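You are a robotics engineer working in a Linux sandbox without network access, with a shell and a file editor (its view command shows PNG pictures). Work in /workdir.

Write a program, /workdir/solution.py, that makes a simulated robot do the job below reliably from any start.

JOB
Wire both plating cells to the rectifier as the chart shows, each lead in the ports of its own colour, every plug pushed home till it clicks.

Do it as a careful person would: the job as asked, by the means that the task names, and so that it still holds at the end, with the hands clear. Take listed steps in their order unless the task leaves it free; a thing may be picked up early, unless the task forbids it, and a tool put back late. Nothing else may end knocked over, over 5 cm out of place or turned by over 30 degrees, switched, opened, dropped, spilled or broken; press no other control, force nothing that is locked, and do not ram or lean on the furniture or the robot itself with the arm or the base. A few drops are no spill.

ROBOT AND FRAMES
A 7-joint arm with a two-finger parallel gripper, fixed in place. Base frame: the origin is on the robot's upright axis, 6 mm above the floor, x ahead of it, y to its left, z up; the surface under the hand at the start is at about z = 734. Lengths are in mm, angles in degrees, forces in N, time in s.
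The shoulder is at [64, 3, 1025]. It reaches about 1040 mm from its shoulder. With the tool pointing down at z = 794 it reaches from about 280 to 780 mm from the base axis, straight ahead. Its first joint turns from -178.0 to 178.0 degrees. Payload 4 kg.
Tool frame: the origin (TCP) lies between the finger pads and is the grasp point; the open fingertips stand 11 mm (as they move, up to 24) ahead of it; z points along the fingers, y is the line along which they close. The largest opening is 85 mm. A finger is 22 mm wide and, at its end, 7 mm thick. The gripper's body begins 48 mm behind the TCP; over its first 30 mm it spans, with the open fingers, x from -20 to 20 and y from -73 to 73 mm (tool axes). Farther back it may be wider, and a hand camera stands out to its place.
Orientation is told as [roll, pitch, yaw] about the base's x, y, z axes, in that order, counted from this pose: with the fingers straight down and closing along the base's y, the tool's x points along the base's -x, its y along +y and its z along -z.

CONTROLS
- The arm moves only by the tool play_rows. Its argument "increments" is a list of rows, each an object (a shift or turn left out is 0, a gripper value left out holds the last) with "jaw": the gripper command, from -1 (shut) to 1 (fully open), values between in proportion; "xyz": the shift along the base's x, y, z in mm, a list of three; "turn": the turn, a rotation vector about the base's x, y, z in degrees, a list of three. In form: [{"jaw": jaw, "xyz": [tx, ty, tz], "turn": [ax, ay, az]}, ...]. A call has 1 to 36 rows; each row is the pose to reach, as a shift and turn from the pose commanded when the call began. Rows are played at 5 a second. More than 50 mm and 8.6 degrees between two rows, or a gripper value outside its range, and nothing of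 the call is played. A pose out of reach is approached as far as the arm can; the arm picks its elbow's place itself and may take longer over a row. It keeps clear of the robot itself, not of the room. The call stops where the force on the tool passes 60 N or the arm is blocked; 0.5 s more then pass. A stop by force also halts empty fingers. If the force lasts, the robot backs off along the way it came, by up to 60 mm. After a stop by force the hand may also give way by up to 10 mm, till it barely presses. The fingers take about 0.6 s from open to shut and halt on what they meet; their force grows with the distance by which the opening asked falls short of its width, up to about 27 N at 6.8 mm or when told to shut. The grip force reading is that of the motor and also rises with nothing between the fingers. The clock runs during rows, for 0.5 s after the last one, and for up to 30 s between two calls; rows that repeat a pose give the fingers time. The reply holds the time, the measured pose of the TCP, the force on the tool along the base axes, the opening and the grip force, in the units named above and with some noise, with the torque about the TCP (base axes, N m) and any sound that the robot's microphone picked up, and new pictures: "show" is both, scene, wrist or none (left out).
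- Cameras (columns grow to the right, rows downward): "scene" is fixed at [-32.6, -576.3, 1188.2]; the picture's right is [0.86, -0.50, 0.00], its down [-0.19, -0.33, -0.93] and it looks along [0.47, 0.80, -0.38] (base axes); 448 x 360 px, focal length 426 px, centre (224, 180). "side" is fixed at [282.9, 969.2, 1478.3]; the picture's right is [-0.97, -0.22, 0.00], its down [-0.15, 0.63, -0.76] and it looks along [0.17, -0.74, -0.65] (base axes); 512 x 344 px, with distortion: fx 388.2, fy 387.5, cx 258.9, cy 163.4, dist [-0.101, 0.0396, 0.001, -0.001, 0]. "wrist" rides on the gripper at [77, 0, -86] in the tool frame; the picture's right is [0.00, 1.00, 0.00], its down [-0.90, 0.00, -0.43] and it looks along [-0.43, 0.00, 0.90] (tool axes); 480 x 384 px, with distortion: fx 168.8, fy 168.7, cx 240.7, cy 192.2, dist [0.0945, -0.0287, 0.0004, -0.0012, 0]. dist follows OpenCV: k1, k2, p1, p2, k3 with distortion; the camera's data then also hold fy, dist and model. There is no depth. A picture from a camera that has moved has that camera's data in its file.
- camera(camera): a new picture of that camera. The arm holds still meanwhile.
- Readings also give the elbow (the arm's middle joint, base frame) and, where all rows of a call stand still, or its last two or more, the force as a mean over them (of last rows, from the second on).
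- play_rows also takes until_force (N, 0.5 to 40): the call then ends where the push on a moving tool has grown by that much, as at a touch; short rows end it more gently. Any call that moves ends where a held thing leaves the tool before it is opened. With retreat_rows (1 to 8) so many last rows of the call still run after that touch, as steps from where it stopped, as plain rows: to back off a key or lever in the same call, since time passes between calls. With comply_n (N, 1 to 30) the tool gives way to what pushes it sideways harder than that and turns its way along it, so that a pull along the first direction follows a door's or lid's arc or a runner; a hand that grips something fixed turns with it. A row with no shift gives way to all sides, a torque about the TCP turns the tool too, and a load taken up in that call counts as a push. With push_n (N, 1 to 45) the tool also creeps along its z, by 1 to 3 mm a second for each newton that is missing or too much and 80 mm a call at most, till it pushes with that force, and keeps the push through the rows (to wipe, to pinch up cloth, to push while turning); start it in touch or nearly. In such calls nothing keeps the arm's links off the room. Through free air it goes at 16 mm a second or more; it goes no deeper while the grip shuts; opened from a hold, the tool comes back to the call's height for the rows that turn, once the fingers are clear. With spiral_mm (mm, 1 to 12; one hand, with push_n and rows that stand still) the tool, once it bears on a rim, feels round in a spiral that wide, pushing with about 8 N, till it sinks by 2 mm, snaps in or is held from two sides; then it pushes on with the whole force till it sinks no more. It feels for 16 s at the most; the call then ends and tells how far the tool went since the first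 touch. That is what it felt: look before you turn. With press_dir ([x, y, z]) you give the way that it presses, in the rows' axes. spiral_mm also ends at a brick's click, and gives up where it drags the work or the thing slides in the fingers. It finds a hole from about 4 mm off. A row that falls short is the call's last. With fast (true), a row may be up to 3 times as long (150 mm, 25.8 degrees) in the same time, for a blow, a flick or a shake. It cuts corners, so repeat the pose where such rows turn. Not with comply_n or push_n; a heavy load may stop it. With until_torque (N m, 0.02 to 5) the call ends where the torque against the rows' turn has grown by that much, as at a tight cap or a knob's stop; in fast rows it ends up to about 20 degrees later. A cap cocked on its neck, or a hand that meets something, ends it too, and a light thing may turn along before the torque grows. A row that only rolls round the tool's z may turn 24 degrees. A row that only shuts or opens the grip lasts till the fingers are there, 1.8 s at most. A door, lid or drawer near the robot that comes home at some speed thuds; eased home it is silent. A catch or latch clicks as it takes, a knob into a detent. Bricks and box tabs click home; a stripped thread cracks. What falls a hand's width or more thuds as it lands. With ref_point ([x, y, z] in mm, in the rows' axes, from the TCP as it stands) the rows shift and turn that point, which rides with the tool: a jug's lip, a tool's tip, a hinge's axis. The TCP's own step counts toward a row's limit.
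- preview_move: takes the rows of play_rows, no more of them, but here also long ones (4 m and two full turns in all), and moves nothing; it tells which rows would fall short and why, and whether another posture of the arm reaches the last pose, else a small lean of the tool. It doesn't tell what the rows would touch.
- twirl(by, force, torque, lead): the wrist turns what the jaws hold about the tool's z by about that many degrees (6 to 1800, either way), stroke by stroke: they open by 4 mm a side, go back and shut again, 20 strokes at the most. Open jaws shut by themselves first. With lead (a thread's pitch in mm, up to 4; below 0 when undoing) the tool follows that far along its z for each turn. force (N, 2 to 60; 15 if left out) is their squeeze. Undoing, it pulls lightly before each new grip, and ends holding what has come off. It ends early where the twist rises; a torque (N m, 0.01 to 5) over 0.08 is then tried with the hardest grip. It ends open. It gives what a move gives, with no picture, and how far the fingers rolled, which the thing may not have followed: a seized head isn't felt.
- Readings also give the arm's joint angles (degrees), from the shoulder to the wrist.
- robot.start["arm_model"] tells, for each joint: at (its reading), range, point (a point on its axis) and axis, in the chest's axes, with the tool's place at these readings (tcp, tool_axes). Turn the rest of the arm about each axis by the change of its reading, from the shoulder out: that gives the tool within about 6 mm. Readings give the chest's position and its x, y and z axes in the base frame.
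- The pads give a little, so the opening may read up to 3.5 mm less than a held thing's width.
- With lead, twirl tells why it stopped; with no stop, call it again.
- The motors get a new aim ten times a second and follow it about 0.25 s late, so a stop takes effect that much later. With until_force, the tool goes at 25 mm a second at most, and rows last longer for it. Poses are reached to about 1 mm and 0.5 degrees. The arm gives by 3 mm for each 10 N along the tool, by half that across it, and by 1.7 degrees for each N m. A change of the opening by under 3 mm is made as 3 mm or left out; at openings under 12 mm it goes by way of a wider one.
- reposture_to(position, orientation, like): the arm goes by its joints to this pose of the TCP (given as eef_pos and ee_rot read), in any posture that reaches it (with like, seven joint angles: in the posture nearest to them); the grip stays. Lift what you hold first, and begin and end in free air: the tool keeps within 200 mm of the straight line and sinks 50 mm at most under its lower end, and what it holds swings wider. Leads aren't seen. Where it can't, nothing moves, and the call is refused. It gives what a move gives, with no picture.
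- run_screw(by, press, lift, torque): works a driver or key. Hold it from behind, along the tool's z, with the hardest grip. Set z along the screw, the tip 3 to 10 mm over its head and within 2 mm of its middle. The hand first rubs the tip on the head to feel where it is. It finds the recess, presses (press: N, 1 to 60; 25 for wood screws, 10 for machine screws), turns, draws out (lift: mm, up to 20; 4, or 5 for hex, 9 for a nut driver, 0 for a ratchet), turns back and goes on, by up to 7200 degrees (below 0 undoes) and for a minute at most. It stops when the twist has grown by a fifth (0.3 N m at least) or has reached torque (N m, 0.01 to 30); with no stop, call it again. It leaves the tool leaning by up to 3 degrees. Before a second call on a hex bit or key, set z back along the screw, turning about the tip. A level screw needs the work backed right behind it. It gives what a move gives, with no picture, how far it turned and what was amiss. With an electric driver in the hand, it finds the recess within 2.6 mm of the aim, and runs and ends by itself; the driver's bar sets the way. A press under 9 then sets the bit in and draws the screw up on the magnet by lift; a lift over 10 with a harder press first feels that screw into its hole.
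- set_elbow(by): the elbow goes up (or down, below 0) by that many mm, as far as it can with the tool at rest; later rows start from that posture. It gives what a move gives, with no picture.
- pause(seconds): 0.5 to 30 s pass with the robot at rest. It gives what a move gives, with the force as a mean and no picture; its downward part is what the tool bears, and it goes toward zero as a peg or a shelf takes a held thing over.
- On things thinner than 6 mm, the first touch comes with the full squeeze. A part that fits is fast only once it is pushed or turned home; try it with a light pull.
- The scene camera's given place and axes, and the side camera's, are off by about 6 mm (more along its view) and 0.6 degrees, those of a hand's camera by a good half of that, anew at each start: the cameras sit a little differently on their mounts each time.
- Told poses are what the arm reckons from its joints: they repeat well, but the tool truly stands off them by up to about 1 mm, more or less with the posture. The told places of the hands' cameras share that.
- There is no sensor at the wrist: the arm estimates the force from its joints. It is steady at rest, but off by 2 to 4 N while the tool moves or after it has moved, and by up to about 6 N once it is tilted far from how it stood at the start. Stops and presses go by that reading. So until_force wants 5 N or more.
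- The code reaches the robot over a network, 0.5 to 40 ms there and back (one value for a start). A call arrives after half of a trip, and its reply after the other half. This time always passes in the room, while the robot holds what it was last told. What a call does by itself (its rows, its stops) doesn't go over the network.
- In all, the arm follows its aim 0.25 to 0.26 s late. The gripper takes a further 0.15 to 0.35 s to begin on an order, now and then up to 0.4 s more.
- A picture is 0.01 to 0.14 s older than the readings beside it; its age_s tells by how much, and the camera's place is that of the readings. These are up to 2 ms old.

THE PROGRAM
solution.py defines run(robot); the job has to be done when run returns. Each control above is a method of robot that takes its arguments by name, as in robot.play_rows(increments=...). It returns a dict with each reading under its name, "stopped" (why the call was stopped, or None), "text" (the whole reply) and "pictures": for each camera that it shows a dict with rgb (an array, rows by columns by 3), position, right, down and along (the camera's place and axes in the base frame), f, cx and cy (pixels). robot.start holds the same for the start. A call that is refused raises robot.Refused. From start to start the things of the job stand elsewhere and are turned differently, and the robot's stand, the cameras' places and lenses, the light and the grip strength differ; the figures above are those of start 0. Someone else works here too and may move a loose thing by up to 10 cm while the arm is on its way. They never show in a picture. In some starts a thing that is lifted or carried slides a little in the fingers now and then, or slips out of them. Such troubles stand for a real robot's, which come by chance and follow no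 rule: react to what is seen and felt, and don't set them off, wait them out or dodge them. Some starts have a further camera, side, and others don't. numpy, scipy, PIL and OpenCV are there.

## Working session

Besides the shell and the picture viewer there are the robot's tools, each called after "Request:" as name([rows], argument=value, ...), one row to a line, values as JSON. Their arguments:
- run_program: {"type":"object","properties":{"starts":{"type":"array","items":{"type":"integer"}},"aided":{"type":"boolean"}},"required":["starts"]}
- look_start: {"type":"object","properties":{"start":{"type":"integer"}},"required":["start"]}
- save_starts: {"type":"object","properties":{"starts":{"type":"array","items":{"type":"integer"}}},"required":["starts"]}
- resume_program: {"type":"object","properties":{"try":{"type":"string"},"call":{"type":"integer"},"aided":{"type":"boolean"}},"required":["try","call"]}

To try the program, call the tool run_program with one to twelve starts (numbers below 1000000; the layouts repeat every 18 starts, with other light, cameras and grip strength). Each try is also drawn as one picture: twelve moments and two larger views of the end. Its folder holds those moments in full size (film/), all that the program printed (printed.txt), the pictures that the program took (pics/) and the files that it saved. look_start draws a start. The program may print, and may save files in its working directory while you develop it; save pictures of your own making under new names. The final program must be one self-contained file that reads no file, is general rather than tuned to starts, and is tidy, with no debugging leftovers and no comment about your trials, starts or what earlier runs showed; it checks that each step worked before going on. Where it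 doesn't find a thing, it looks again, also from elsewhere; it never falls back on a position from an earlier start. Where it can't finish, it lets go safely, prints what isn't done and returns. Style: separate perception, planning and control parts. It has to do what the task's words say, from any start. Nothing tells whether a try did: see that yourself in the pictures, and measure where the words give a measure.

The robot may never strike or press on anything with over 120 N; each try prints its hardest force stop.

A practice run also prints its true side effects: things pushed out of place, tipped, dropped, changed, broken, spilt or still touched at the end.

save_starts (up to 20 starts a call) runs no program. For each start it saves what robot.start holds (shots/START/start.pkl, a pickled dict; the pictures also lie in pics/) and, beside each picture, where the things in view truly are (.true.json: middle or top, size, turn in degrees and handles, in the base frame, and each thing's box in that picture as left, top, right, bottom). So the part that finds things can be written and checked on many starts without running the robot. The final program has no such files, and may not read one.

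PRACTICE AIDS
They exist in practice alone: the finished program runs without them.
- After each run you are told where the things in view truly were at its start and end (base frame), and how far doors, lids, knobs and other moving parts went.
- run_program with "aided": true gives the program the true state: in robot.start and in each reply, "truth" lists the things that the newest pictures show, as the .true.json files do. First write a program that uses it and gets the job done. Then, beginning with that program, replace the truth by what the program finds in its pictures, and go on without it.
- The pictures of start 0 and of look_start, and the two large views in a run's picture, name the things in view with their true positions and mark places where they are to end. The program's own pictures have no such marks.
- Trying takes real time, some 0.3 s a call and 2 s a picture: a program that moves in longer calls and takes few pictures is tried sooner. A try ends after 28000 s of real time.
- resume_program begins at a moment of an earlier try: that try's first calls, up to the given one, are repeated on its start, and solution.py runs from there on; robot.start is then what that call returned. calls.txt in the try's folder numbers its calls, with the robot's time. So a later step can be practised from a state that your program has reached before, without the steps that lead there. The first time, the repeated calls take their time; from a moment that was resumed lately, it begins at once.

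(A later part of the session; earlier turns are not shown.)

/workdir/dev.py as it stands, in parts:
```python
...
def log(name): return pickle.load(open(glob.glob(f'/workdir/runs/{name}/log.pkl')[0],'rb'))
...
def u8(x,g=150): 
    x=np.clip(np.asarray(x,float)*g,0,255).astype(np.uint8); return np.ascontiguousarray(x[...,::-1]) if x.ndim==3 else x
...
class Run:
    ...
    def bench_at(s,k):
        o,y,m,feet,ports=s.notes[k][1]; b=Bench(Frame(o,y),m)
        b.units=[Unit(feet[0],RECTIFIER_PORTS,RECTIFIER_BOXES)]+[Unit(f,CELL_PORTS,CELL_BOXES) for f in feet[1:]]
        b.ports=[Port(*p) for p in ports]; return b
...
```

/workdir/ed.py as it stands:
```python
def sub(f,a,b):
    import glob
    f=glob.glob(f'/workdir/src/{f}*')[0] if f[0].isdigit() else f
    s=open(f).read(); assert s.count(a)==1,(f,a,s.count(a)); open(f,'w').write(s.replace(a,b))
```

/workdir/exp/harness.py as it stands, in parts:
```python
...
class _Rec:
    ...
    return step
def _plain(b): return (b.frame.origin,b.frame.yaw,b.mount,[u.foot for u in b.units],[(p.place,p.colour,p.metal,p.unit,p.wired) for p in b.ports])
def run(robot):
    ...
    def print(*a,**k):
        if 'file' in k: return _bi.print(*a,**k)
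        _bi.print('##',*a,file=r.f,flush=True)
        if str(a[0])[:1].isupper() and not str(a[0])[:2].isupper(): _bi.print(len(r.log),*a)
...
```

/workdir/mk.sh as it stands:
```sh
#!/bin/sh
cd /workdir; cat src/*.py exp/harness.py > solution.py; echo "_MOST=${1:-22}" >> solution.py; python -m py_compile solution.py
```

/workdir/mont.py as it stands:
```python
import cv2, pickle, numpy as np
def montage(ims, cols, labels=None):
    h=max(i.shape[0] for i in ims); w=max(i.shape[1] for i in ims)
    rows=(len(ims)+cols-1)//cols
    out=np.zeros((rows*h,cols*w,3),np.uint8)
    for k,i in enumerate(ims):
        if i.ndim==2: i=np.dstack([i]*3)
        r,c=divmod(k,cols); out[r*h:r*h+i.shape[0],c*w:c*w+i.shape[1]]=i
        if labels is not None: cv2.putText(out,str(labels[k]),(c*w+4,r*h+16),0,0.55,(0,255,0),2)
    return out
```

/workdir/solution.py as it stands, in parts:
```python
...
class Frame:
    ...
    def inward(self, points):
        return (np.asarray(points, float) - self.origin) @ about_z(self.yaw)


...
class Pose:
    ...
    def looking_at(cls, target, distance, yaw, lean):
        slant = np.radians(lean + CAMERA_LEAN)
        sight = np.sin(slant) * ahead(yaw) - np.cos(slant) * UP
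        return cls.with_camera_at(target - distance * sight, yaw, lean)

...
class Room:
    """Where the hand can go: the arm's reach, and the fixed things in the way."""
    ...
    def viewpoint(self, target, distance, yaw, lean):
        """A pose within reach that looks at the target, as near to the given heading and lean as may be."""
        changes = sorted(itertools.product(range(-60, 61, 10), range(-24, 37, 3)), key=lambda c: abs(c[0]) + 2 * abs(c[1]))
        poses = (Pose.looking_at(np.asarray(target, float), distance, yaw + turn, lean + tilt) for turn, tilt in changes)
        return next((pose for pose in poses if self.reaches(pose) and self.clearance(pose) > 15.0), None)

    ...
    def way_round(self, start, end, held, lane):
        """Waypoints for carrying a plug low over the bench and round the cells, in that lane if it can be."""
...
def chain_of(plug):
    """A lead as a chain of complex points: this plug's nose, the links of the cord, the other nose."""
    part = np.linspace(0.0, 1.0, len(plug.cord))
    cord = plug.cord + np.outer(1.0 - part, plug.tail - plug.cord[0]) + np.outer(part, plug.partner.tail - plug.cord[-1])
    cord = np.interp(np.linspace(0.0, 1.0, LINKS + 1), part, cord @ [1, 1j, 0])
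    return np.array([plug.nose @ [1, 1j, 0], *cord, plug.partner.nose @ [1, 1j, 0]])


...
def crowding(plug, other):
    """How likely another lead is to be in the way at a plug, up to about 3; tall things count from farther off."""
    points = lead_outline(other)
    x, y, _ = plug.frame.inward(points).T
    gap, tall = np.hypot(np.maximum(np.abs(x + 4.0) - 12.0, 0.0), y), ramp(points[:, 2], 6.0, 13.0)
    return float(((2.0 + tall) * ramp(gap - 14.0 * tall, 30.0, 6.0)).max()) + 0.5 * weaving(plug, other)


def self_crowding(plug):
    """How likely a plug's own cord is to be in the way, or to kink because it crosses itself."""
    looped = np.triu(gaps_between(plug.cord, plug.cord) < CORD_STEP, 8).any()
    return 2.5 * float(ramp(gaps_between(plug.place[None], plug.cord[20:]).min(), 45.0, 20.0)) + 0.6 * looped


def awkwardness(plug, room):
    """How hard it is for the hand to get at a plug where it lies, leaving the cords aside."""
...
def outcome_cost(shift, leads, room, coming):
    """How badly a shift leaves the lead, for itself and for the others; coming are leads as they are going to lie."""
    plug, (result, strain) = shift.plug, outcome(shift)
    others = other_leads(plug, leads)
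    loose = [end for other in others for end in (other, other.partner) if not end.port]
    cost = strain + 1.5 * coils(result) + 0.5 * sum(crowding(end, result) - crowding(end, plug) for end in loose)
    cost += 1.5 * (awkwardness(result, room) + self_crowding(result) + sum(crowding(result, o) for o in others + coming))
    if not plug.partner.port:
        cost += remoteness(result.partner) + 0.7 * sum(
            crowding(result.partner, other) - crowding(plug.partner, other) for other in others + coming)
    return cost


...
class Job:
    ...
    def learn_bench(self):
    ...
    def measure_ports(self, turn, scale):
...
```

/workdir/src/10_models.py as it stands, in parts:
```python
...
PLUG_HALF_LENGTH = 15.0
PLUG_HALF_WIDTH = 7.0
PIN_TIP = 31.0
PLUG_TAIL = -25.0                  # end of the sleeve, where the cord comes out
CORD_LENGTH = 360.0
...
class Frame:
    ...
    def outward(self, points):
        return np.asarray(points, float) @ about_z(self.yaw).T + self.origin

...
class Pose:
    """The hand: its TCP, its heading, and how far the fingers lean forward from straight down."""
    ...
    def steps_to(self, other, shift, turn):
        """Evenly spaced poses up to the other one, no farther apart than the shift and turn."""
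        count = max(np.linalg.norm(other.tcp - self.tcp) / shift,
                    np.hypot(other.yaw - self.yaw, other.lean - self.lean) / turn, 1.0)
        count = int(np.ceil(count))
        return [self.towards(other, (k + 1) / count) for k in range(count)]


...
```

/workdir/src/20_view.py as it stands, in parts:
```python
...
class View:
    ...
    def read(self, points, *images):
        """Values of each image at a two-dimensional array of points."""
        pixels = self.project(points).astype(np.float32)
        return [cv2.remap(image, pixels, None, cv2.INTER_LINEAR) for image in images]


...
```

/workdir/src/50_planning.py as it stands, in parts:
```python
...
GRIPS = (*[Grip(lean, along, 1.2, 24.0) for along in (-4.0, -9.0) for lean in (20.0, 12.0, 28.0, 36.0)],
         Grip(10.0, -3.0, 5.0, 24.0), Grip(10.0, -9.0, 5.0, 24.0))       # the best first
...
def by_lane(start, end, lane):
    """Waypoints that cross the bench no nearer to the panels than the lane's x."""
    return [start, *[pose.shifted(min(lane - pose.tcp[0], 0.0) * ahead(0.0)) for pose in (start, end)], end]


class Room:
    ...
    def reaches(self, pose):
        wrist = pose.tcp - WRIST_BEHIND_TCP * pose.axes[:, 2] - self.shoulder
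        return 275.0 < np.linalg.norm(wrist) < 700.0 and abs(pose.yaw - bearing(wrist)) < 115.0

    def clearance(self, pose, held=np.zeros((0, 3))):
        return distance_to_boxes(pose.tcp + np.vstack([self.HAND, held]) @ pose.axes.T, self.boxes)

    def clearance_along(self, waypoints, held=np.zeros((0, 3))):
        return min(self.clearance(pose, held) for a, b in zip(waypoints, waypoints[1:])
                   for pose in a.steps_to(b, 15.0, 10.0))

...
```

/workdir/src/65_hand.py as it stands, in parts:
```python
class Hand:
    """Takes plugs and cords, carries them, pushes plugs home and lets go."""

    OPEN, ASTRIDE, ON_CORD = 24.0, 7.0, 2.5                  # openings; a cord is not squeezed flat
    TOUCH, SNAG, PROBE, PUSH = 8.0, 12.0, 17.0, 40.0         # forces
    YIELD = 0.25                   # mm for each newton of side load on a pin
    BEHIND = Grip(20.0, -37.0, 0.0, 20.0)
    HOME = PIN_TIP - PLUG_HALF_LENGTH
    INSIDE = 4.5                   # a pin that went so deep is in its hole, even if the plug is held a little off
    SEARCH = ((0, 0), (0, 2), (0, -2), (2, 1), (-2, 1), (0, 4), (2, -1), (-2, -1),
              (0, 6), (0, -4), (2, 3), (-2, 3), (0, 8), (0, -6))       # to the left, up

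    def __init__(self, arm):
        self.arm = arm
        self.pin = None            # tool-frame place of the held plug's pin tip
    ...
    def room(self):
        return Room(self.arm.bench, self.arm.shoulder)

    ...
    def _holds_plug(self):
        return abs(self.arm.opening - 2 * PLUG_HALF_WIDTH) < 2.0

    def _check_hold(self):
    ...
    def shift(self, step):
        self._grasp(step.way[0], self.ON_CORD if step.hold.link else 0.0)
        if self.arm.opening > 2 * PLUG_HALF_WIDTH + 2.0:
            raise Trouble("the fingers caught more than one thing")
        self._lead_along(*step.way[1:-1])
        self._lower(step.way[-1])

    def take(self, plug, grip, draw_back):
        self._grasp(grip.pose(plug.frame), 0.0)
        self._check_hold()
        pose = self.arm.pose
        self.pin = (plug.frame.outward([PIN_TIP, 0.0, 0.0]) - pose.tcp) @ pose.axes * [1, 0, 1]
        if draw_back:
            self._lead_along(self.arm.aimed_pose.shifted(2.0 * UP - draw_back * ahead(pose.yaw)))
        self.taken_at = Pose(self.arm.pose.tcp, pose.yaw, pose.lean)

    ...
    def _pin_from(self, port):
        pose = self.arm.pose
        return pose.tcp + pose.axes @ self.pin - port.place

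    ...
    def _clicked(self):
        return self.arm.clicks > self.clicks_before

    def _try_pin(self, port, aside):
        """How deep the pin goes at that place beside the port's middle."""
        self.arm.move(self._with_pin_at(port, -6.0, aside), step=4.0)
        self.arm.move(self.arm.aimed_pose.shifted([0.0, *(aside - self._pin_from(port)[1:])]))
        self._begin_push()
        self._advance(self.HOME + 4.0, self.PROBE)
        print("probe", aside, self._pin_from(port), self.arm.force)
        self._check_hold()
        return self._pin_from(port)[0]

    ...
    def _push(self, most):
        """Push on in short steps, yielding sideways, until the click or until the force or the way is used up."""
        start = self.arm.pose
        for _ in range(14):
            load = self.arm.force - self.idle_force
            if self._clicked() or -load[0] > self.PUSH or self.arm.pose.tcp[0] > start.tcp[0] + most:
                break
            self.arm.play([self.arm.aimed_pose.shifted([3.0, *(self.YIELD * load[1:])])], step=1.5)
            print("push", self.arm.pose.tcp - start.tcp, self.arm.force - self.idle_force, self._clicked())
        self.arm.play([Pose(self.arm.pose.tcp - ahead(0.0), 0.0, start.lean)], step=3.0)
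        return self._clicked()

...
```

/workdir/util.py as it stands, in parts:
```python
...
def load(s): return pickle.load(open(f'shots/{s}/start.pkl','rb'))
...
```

View /workdir/v/a.png

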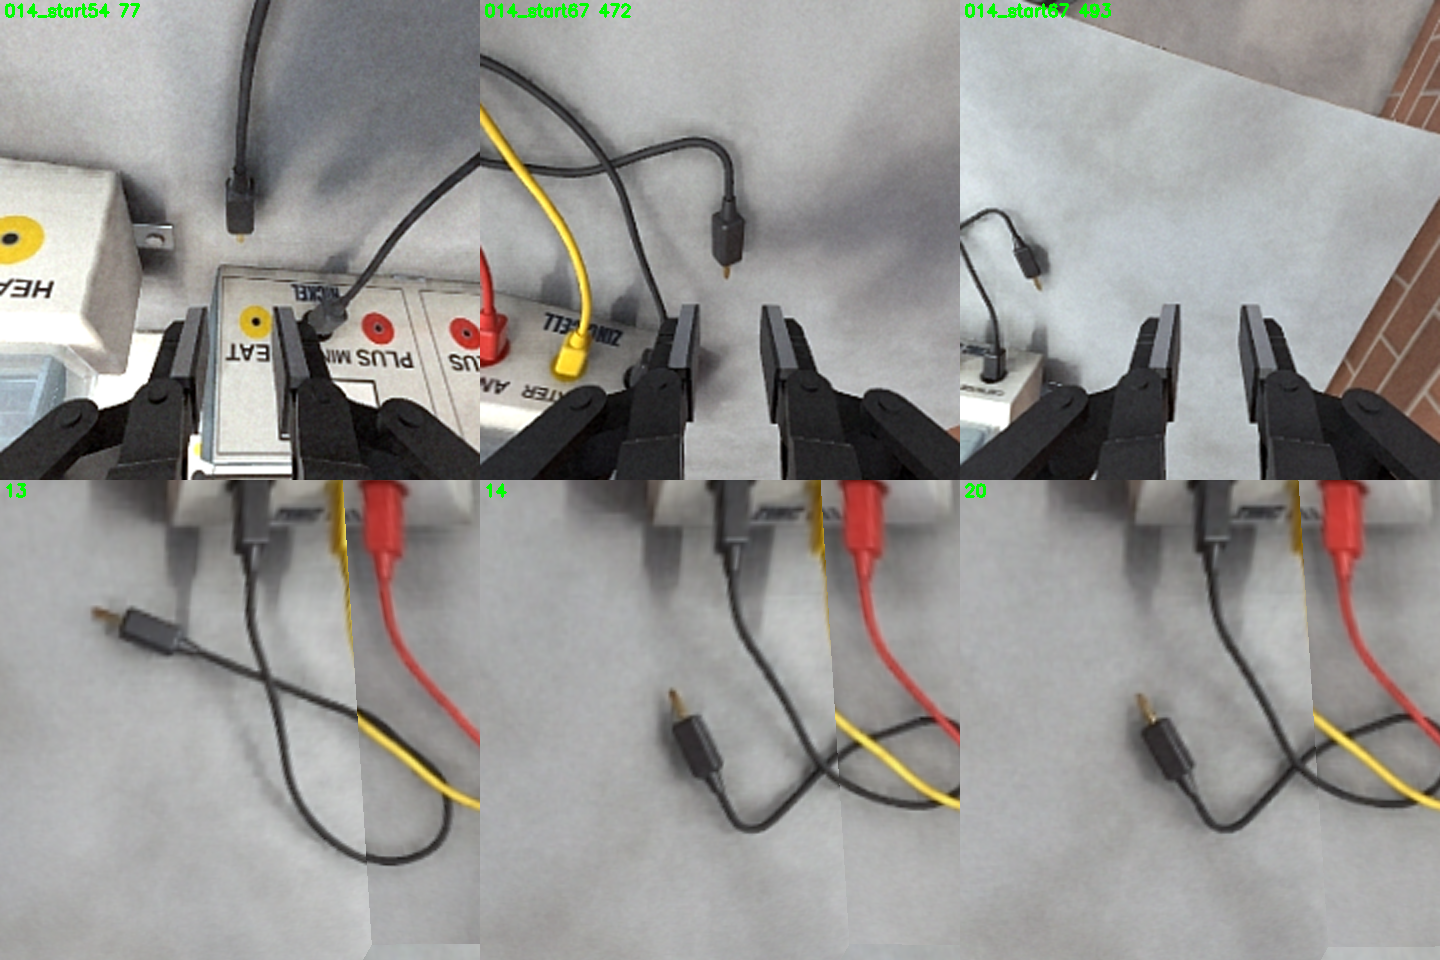

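```bash
cd /workdir && python - <<'E'
from dev import *
for d in sorted(glob.glob('runs/01[234]_*')):
    L=log(d[5:]); rp=[(i,'refused' if isinstance(r,tuple) else np.round(L[i-1][2]['joint angles']).astype(int).tolist()) for i,(n,kw,r) in enumerate(L) if n=='reposture_to' and i>3]
    w=[r['width'] for n,kw,r in L if n=='play_rows' and kw['increments'][-1].get('jaw')==-1.0 and abs(r['width']-14)>.6]
    h=[r['heard'] for n,kw,r in L if not isinstance(r,tuple) and r.get('heard') and (r['heard']!='snap' or n!='play_rows')]
    if rp or w or h: print(d[5:],rp,w,h)
print([k for k in L[3][2]],L[3][0])
E
python - <<'E'
from ed import sub
sub('50','''        def cost(x):
            way = by_lane(start, end, x)
            length = sum(np.linalg.norm(a.tcp - b.tcp) for a, b in zip(way, way[1:]))
            short = sum(not self.reaches(pose) for a, b in zip(way, way[1:]) for pose in a.steps_to(b, 40.0, 20.0))
            tight = max(10.0 - self.clearance_along(way, held), 0.0)
            return length + 4.0 * max(x - lane, 0.0) + 100.0 * tight + 500.0 * short

        return by_lane(start, end, min((lane, -110.0, -150.0, -190.0), key=cost))[1:]''',
'''        options = []
        for x, lean in itertools.product((lane, -110.0, -150.0, -190.0), (end.lean, 8.0)):
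            way = by_lane(start, end, x)
            way[1].lean = way[2].lean = lean
            length = sum(np.linalg.norm(a.tcp - b.tcp) for a, b in zip(way, way[1:]))
            short = sum(not self.reaches(pose) for pose in poses_along(way, 40.0, 20.0))
            tight = max(10.0 - self.clearance_along(way, held), 0.0)
            cost = length + 4.0 * max(x - lane, 0.0) + 5.0 * abs(lean - end.lean) + 50.0 * tight ** 2 + 300.0 * short
            options.append((cost, way[1:]))
        return min(options, key=lambda option: option[0])[1]''')
sub('50','''        return min(self.clearance(pose, held) for a, b in zip(waypoints, waypoints[1:])
                   for pose in a.steps_to(b, 15.0, 10.0))''','''        return min(self.clearance(pose, held) for pose in poses_along(waypoints, 15.0, 10.0))''')
sub('50','275.0 <','260.0 <')
sub('10','''@dataclass(eq=False)
class Port:''','''def poses_along(waypoints, shift, turn):
    return [pose for a, b in zip(waypoints, waypoints[1:]) for pose in a.steps_to(b, shift, turn)]


@dataclass(eq=False)
class Port:''')
sub('52','for pose in (step for a, b in zip(way, way[1:]) for step in a.steps_to(b, 20.0, 12.0)):','for pose in poses_along(way, 20.0, 12.0):')
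sub('56','''    if lane and not all(room.reaches(Pose(pose.tcp, pose.yaw, GRIPS[0].lean)) for pose in way[1].steps_to(way[2], 60, 90)):''',
'''    if lane and not all(room.reaches(Pose(pose.tcp, pose.yaw, 12.0)) for pose in poses_along(way[1:3], 60.0, 90.0)):''')
E
```

```text
012_start20 [] [18.9] []
013_start49 [] [] ['pop']
014_start54 [] [3.2] []
014_start58 [] [17.5] []Traceback (most recent call last):
  File "<stdin>", line 3, in <module>
TypeError: tuple indices must be integers or slices, not str
```

```bash
cd /workdir && cat > t15.py <<'E'
from dev import *
for d in sorted(glob.glob('runs/%s_*'%sys.argv[1])):
    L=log(d[5:]); rp=[(i,r[1][:90] if isinstance(r,tuple) else np.round(r['joint angles']).astype(int).tolist()) for i,(n,kw,r) in enumerate(L) if n=='reposture_to' and i>1]
    L2=[x for x in L if not isinstance(x[2],tuple)]
    w=[r['width'] for n,kw,r in L2 if n=='play_rows' and kw['increments'][-1].get('jaw')==-1.0 and abs(r['width']-14)>.6]
    h=[r['heard'] for n,kw,r in L2 if r.get('heard') and (r['heard']!='snap' or n!='play_rows')]
    if rp or w or h: print(d[5:],rp,w,h)
print([list(r) for n,kw,r in L if n=='camera'][0])
E
python t15.py '01[34]'
```

```text
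013_start43 [(3, [-42, 29, -96, 96, -145, -80, -36])] [] []
013_start49 [] [] ['pop']
014_start54 [] [3.2] []
014_start58 [] [17.5] []
014_start62 [(3, [-41, 30, -95, 96, -145, -80, -35])] [] []
014_start66 [(3, 'it found no way there; nothing moved'), (4, [-47, 27, -93, 115, -121, -44, -52])] [] []
014_start67 [(454, [-35, 30, -97, 97, -144, -80, -36])] [19.1, 19.1, 18.7, 19.1, 18.7, 19.1, 18.7] []
014_start70 [(118, [-9, 29, -94, 97, -145, -78, -34])] [] []
['stopped', 'text', 'taken', 'pictures']
```

```bash
cd /workdir && python - <<'E'
from ed import sub
sub('65','''    TOUCH, SNAG, PROBE, PUSH = 8.0, 12.0, 17.0, 40.0         # forces
''','''    TOUCH, SNAG, PROBE, PUSH = 8.0, 12.0, 17.0, 40.0         # forces
    SEATED = 18.0                  # the push goes on to this force after the click
''')
sub('65','''        return abs(self.arm.opening - 2 * PLUG_HALF_WIDTH) < 2.0
''','''        """Whether the fingers hold a plug alone: by its sides, or by its edges if a twisted cord has rolled it."""
        return abs(self.arm.opening - 2 * PLUG_HALF_WIDTH) < 2.0 or abs(self.arm.opening - PLUG_DIAGONAL) < 1.0
''')
sub('10','PLUG_HALF_WIDTH = 7.0\n','PLUG_HALF_WIDTH = 7.0\nPLUG_DIAGONAL = 19.3\n')
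sub('65','if self.arm.opening > 2 * PLUG_HALF_WIDTH + 2.0:','if self.arm.opening > 2 * PLUG_HALF_WIDTH and not self._holds_plug():')
sub('65','''        pose = self.arm.pose
        self.pin = (plug.frame.outward([PIN_TIP, 0.0, 0.0]) - pose.tcp) @ pose.axes * [1, 0, 1]
''','''        pose, raised = self.arm.pose, self.arm.opening / 2 - PLUG_HALF_WIDTH
        self.pin = (plug.frame.outward([PIN_TIP, 0.0, raised]) - pose.tcp) @ pose.axes * [1, 0, 1]
''')
sub('65','''        print("probe", aside, self._pin_from(port), self.arm.force)
''','')
sub('65','''            print("push", self.arm.pose.tcp - start.tcp, self.arm.force - self.idle_force, self._clicked())
''','')
sub('65','''yielding sideways, until the click or until the force or the way is used up."""''','''yielding sideways, until the force or the way is used up; True if it clicked."""''')
sub('65','''            if self._clicked() or -load[0] > self.PUSH or self.arm.pose.tcp[0] > start.tcp[0] + most:''',
'''            if -load[0] > (self.SEATED if self._clicked() else self.PUSH) or self.arm.pose.tcp[0] > start.tcp[0] + most:''')
sub('exp/harness.py','def _plain(b):','''_try=Hand._try_pin; _psh=Hand._push
def _t(s,port,aside):
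    d=_try(s,port,aside); print('probe',aside,s._pin_from(port),s.arm.force); return d
def _p(s,most):
    a=s.arm.pose.tcp; c=_psh(s,most); print('push',s.arm.pose.tcp-a,c); return c
Hand._try_pin=_t; Hand._push=_p
def _plain(b):''')
E
cat src/*.py > /tmp/final.py; awk 'length>120{print FILENAME": "FNR": "length}' src/*.py; python -m pyflakes /tmp/final.py 2>&1 | head; python - <<'E'
import re,ast
s=open('/tmp/final.py').read()
names=set(re.findall(r'\b[A-Za-z_][A-Za-z_0-9]*\b',s))
t=ast.parse(s); defs=[n.name for n in ast.walk(t) if isinstance(n,(ast.FunctionDef,ast.ClassDef))]+[n.id for n in ast.walk(t) if isinstance(n,ast.Name) and isinstance(n.ctx,ast.Store)]
print('unused:',[d for d in set(defs) if len(re.findall(r'\b'+d+r'\b',s))<2]); print(len(s.splitlines()), 'lines; triple blanks at',[s[:m.start()].count('\n') for m in re.finditer(r'\n\n\n\n',s)])
print([ (i+1,l[:30]) for i,l in enumerate(s.splitlines()) if re.match(r'(def|class|@|# [-=]{4})',l) and i>2 and s.splitlines()[i-1]=='' and s.splitlines()[i-2]!='' and not s.splitlines()[i-2].startswith('# ')])
E
sed -n 1,200p src/70_job.py
```

```text
src/50_planning.py: 68: 123
src/50_planning.py: 69: 121
src/52_cords.py: 13: 121
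src/58_shift.py: 90: 121
python3.13: No module named pyflakes
unused: ['run', '__str__']
1699 lines; triple blanks at [1350]
[(246, '# ============================'), (1242, '# ============================')]


# ======================================================================================
# The job
# ======================================================================================

class Job:
    MOST_STEPS, MOST_SETBACKS = 60, 12
    WORK_HEADING = 22.0            # the bench is looked for here first
    PANEL_VIEWS = ((260, 0, 22), (250, 35, 15), (240, -35, 25), (205, 0, 25))      # distance, heading, lean
    SURVEY_SPOTS = ((-70, -380), (-70, -125), (-70, 125), (-70, 380),
                    (-230, 380), (-230, 125), (-230, -125), (-230, -380))
    VIEW_CHANGES = ((0.0, 1.0), (15.0, 1.25), (-15.0, 0.8))                        # turn, spread
    REST_HEIGHT = 220.0

    def __init__(self, robot):
        self.bench = Bench(Frame(ROUGH_BENCH_Z * UP))
        self.arm = Arm(robot, self.bench)
        self.hand = Hand(self.arm)

    def _over_shoulder(self, heading, distance, height, lean):
        return Pose(self.arm.shoulder * [1, 1, 0] + distance * ahead(heading) + height * UP, heading, lean)

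    def take_work_posture(self):
        """Flip the wrist, so that the hand can turn far to both sides."""
        heading = self.WORK_HEADING
        like = [heading - 40, 40, -80, 90, -130, -80, -40]
        for distance, height, lean in ((390, 340, 10), (470, 300, 35), (480, 260, 45), (420, 260, 35)):
            pose = self._over_shoulder(heading, distance, height, lean)
            if self.arm.take_posture(pose, like) or self.arm.play([pose]) and self.arm.take_posture(pose, like):
                return

    def keep_posture(self):
        """Go back to the work posture if the elbow or the wrist has swung over, or a joint is near its end."""
        _, _, elbow_roll, _, forearm_roll, wrist_bend, hand_roll = self.arm.joints
        if elbow_roll > 0.0 or wrist_bend > -5.0 or max(abs(forearm_roll), abs(hand_roll)) > 172.0:
            self.withdraw()
            self.arm.play([Pose(self._over_shoulder(self.WORK_HEADING, 420, 340, 0).tcp, self.arm.aimed_pose.yaw)])
            self.take_work_posture()

    def learn_bench(self):
        for turn, spread in self.VIEW_CHANGES:
            try:
                self.find_station(turn)
                return self.measure_ports(turn, np.sqrt(spread))
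            except Trouble as trouble:
                print(f"Looking again: {trouble}.")
                self.bench.frame, self.bench.mount = Frame(ROUGH_BENCH_Z * UP), np.zeros(6)
        raise Trouble("the ports were not found")

    def find_station(self, turn):
        for side in (0, -25, 25, -55, 55):
            self.arm.move(self._over_shoulder(self.WORK_HEADING + turn + side, 470, 340, 25), opening=FULL_OPENING)
            found = find_rectifier(self.arm.look())
            if found:
                self.bench.frame = Frame(self.bench.frame.outward(found.origin), self.bench.frame.yaw + found.yaw)
                feet = [np.array([*CELL_SEARCH_AT, 0.0]) * [1, side, 1] for side in (1, -1)]
                self.bench.units = [Unit(np.zeros(3), RECTIFIER_PORTS, RECTIFIER_BOXES),
                                    *[Unit(foot, CELL_PORTS, CELL_BOXES) for foot in feet]]
                return
        raise Trouble("the rectifier was not found")

    def measure_ports(self, turn, scale):
        views, sightings = [], []
        for unit in self.bench.units:
            for distance, heading, lean in self.PANEL_VIEWS:
                pose = self.hand.room.viewpoint(unit.foot + PORT_HEIGHT * UP, scale * distance, heading + turn, lean)
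                if pose:
                    self.hand.travel(pose, FULL_OPENING)
                    views.append(self.arm.look())
                    known = any(sighting[1] is unit for sighting in sightings)
                    sightings += sight_ports(views[-1], unit, 10 if known else 40)
                if sightings:
                    adjust_bench(self.bench, sightings)
        sightings = [each for view in views for unit in self.bench.units for each in sight_ports(view, unit, 0)]
        if len(sightings) < 30 or adjust_bench(self.bench, sightings, sight_fingertips(views)) > 1.0:
            raise Trouble("the ports could not be measured")
        self.bench.ports = read_ports(self.bench, sightings)

    def survey(self, setbacks):
        """Look over the bench and find the leads; after a setback, from other places and farther to the sides."""
        heading, spread = self.VIEW_CHANGES[setbacks % len(self.VIEW_CHANGES)]
        spots = np.array(self.SURVEY_SPOTS) * [1.0, spread]
        views = []
        for x, y in np.roll(spots, -np.linalg.norm(spots - self.arm.pose.tcp[:2], axis=1).argmin(), axis=0):
            pose = self.hand.room.viewpoint([x, y, 0.0], 325.0, heading, 0.0)
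            if pose:
                self.hand.travel(pose)
                views.append(self.arm.look())
        lead_map = LeadMap(views)
        for port in self.bench.ports:
            if port.wired and looks_empty(lead_map, port):
                print(f"There is no plug in the {port} any more.")
                port.wired = port.clicked = False
        return [lead for colour in COLOURS for lead in find_leads(lead_map, colour, self.bench)]

    def approach(self, plug, pose, opening, check):
        """Go over a grip and, if asked, check from there that the plug still lies where it was seen."""
        self.hand.travel(pose.shifted(LOOK_HEIGHT * UP), opening)
        if check:
            seen = fit_plug([lead_evidence(self.arm.look())], plug.colour, plug.frame)
            print("close", round(seen.score, 2), plug.frame.inward(seen.place), round(seen.frame.yaw - plug.frame.yaw))
            if seen.score < 0.25 or (np.abs(plug.frame.inward(seen.place)[:2]) > [10.0, 5.0]).any():
                raise Trouble(f"the {plug.colour} plug is no longer where it was seen")

    def carry_out(self, step):
        if isinstance(step, Shift):
            self.bench.attempts.append(step.way[0].tcp)
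            self.approach(step.plug, step.way[0], step.hold.grip.opening, check=False)
            self.hand.shift(step)
        else:
            first_attempt = not self.bench.attempts_near(step.plug.place)
            self.bench.attempts.append(step.plug.place)
            self.approach(step.plug, step.grip.pose(step.plug.frame), step.grip.opening, check=first_attempt)
            self.hand.take(step.plug, step.grip, step.draw_back)
            self.hand.carry_to(step.port, step.lane)
            self.hand.find_hole(step.port)
            self.hand.push_home(step.port)
            self.bench.attempts.pop()

    def press_loose_plugs(self):
        """If a plug was heard to come out but all still sit in their ports, press them until it clicks again."""
        for port in sorted(self.bench.ports, key=lambda port: port.clicked):
            if port.wired and self.arm.clicks - self.arm.pops < sum(port.wired for port in self.bench.ports):
                try:
                    self.hand.travel(Hand.BEHIND.pose(port.seat).shifted(35.0 * UP))
                    port.clicked |= self.hand.press(port)
                except Trouble as trouble:
                    print(f"The plug in the {port} could not be pressed: {trouble}.")
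                self.hand.let_go()

    def wire(self):
        setbacks = 0
        for _ in range(self.MOST_STEPS):
            try:
                self.keep_posture()
                leads = self.survey(setbacks)
                if all(port.wired for port in self.bench.ports):
                    return self.press_loose_plugs()
                self.carry_out(plan_step(leads, self.hand.room))
                setbacks = 0
            except Trouble as trouble:
                print(f"Trying again: {trouble}.")
                setbacks += 1
            self.hand.let_go()
            if setbacks > self.MOST_SETBACKS:
                raise Trouble("too many steps in a row failed")

    def withdraw(self):
        self.hand.let_go()
        pose = self.arm.aimed_pose
        self.arm.play([pose.at_height(max(pose.tcp[2], self.REST_HEIGHT))])

    def report(self):
        undone = [f"the {port} " + ("holds a plug that did not click" if port.wired else "is empty")
                  for port in self.bench.ports if not port.clicked] if self.bench.ports else ["no plug was put in"]
        print(f"Not done: {'; '.join(undone)}." if undone else "Both cells are wired, and every plug clicked home.")


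def run(robot):
    job = Job(robot)
    try:
        job.take_work_posture()
        job.learn_bench()
        job.wire()
    except (Trouble, robot.Refused) as trouble:
        print(f"Stopped: {trouble}.")
    job.withdraw()
    job.report()
```

```bash
cd /workdir && python - <<'E'
from ed import sub
import glob
sub('70','''            print("close", round(seen.score, 2), plug.frame.inward(seen.place), round(seen.frame.yaw - plug.frame.yaw))
''','')
sub('70','class Job:\n','class Job:\n    """Learns the bench, then looks, plans and acts until every port has its plug."""\n\n')
sub('70','''    def learn_bench(self):
''','''    def learn_bench(self):
        """Find the rectifier, the cells and their ports; if that fails, look again from other places."""
''')
sub('70','''    def measure_ports(self, turn, scale):
''','''    def measure_ports(self, turn, scale):
        """Look at each panel from several sides, and fit the ports' places and the hand camera's error."""
''')
sub('70','''    def press_loose_plugs(self):''','''    def _clicks_missing(self):
        return self.arm.clicks - self.arm.pops < sum(port.wired for port in self.bench.ports)

    def press_loose_plugs(self):''')
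sub('70','if port.wired and self.arm.clicks - self.arm.pops < sum(port.wired for port in self.bench.ports):','if port.wired and self._clicks_missing():')
sub('70','''else ["no plug was put in"]
''','''else ["no plug was put in"]
        if not undone and self._clicks_missing():
            undone = ["a plug was heard to come loose and did not click again"]
''')
sub('50','''        changes = sorted(itertools.product(range(-60, 61, 10), range(-24, 37, 3)), key=lambda c: abs(c[0]) + 2 * abs(c[1]))
        poses = (Pose.looking_at(np.asarray(target, float), distance, yaw + turn, lean + tilt) for turn, tilt in changes)
''','''        changes = itertools.product(range(-60, 61, 10), range(-24, 37, 3))
        poses = (Pose.looking_at(np.asarray(target, float), distance, yaw + turn, lean + tilt)
                 for turn, tilt in sorted(changes, key=lambda change: abs(change[0]) + 2 * abs(change[1])))
''')
sub('52','''    cord = plug.cord + np.outer(1.0 - part, plug.tail - plug.cord[0]) + np.outer(part, plug.partner.tail - plug.cord[-1])
''','''    near_gap, far_gap = plug.tail - plug.cord[0], plug.partner.tail - plug.cord[-1]
    cord = plug.cord + np.outer(1.0 - part, near_gap) + np.outer(part, far_gap)
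''')
sub('58','''    cost += 1.5 * (awkwardness(result, room) + self_crowding(result) + sum(crowding(result, o) for o in others + coming))
''','''    cost += 1.5 * (awkwardness(result, room) + self_crowding(result))
    cost += 1.5 * sum(crowding(result, other) for other in others + coming)
''')
fs=sorted(glob.glob('src/*.py'))
for k,f in enumerate(fs):
    s=open(f).read().strip('\n'); open(f,'w').write(('\n\n' if k else '')+s+'\n')
E
cat src/*.py > solution.py; python -m py_compile solution.py; awk 'length>120{print FILENAME": "FNR": "length}' src/*.py; grep -n "print(\|open(\|truth" solution.py | cut -c1-110; grep -n -i "start[s ]\|trial\|earlier\| run" solution.py | grep '#\|"""' | head; python - <<'E'
from dev import *
r=Run('014_start54'); b=r.bench_at(1); room=Room(b,r.shoulder)
a=Pose(np.array([-90,-134,83.]),8,36); e=Pose(np.array([-141,-304,83.]),0,36); pin=(np.array([-90+50,-134+7,62.])-a.tcp)@a.axes*[1,0,1]
w=room.way_round(a,e,pin[None],0.0); print(w, room.clearance_along([a,*w],pin[None]))
ims=[]
for n in (54,55,56,58,61,62,63,64):
    r=Run('014_start%d'%n); ims.append(cv2.resize(u8(r.L[0][2]['pictures']['scene']['rgb'],1),None,fx=1,fy=1))
cv2.imwrite('v/a.png',montage(ims,4,list(range(8))))
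E
```

```text
377:def panel_print(view, seen, points):
398:        rgb, ink = panel_print(view, seen, points)
517:    ink = np.median([panel_print(view, view.free, points)[1].mean(axis=1) for view in views], axis=0)
1521:            print(f"Laying the plug down here: {trouble}.")
1584:                print(f"Looking again: {trouble}.")
1631:                print(f"There is no plug in the {port} any more.")
1669:                    print(f"The plug in the {port} could not be pressed: {trouble}.")
1683:                print(f"Trying again: {trouble}.")
1699:        print(f"Not done: {'; '.join(undone)}." if undone else "Both cells are wired, and every plug clic
1709:        print(f"Stopped: {trouble}.")
[Pose(tcp=array([-150., -134.,   83.]), yaw=8, lean=8.0), Pose(tcp=array([-150., -304.,   83.]), yaw=0, lean=8.0), Pose(tcp=array([-141., -304.,   83.]), yaw=0, lean=36)] 11.072068547139594
```

View /workdir/v/a.png

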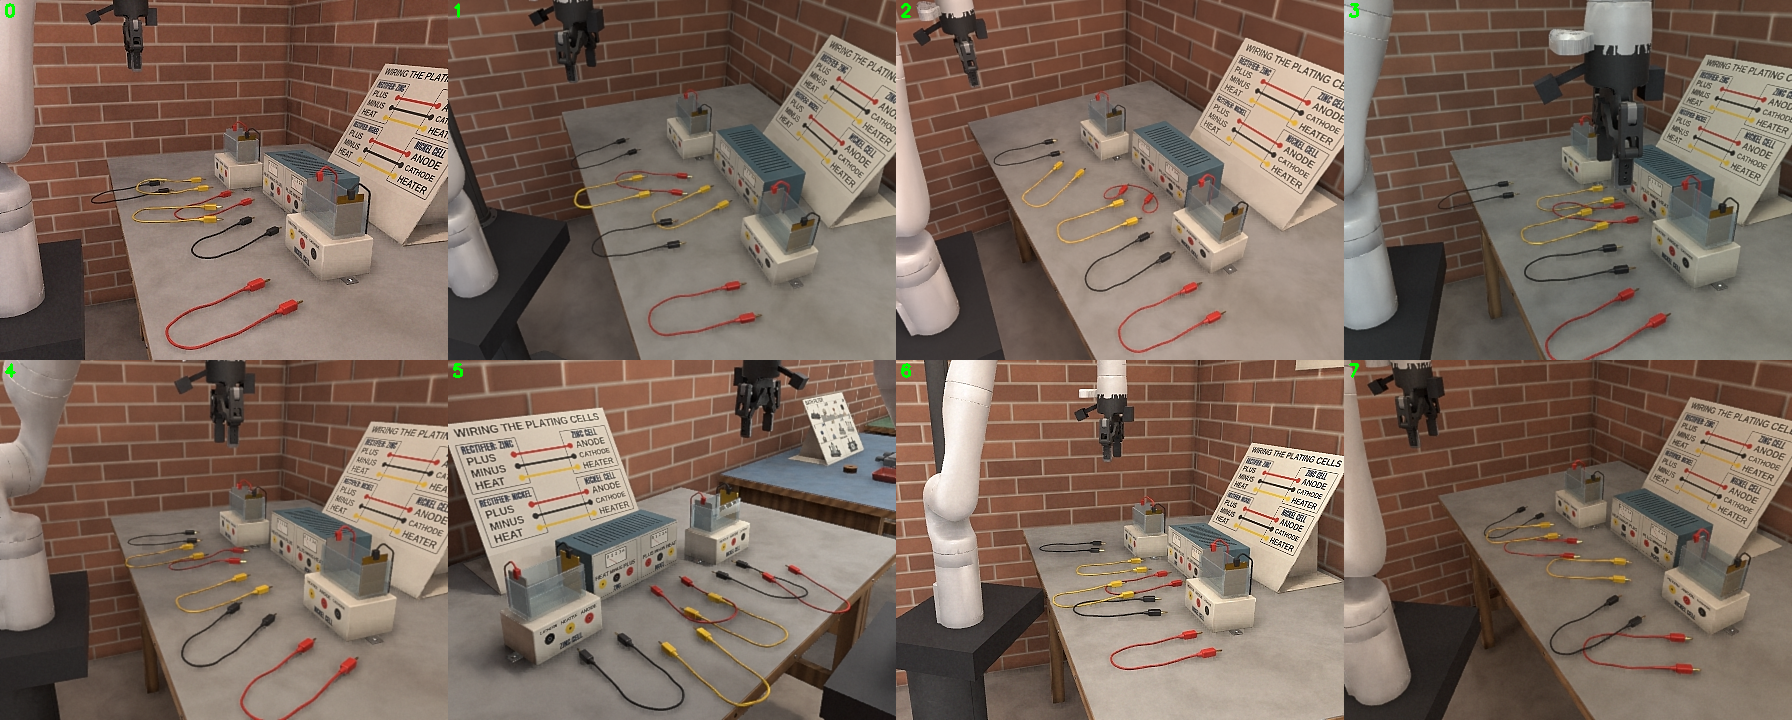

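```bash
cd /workdir && cat src/*.py | cmp - solution.py && wc solution.py && python -m py_compile solution.py && grep -n "print(" solution.py
```

```text
 1711  9741 82817 solution.py
377:def panel_print(view, seen, points):
398:        rgb, ink = panel_print(view, seen, points)
517:    ink = np.median([panel_print(view, view.free, points)[1].mean(axis=1) for view in views], axis=0)
1521:            print(f"Laying the plug down here: {trouble}.")
1584:                print(f"Looking again: {trouble}.")
1631:                print(f"There is no plug in the {port} any more.")
1669:                    print(f"The plug in the {port} could not be pressed: {trouble}.")
1683:                print(f"Trying again: {trouble}.")
1699:        print(f"Not done: {'; '.join(undone)}." if undone else "Both cells are wired, and every plug clicked home.")
1709:        print(f"Stopped: {trouble}.")
```

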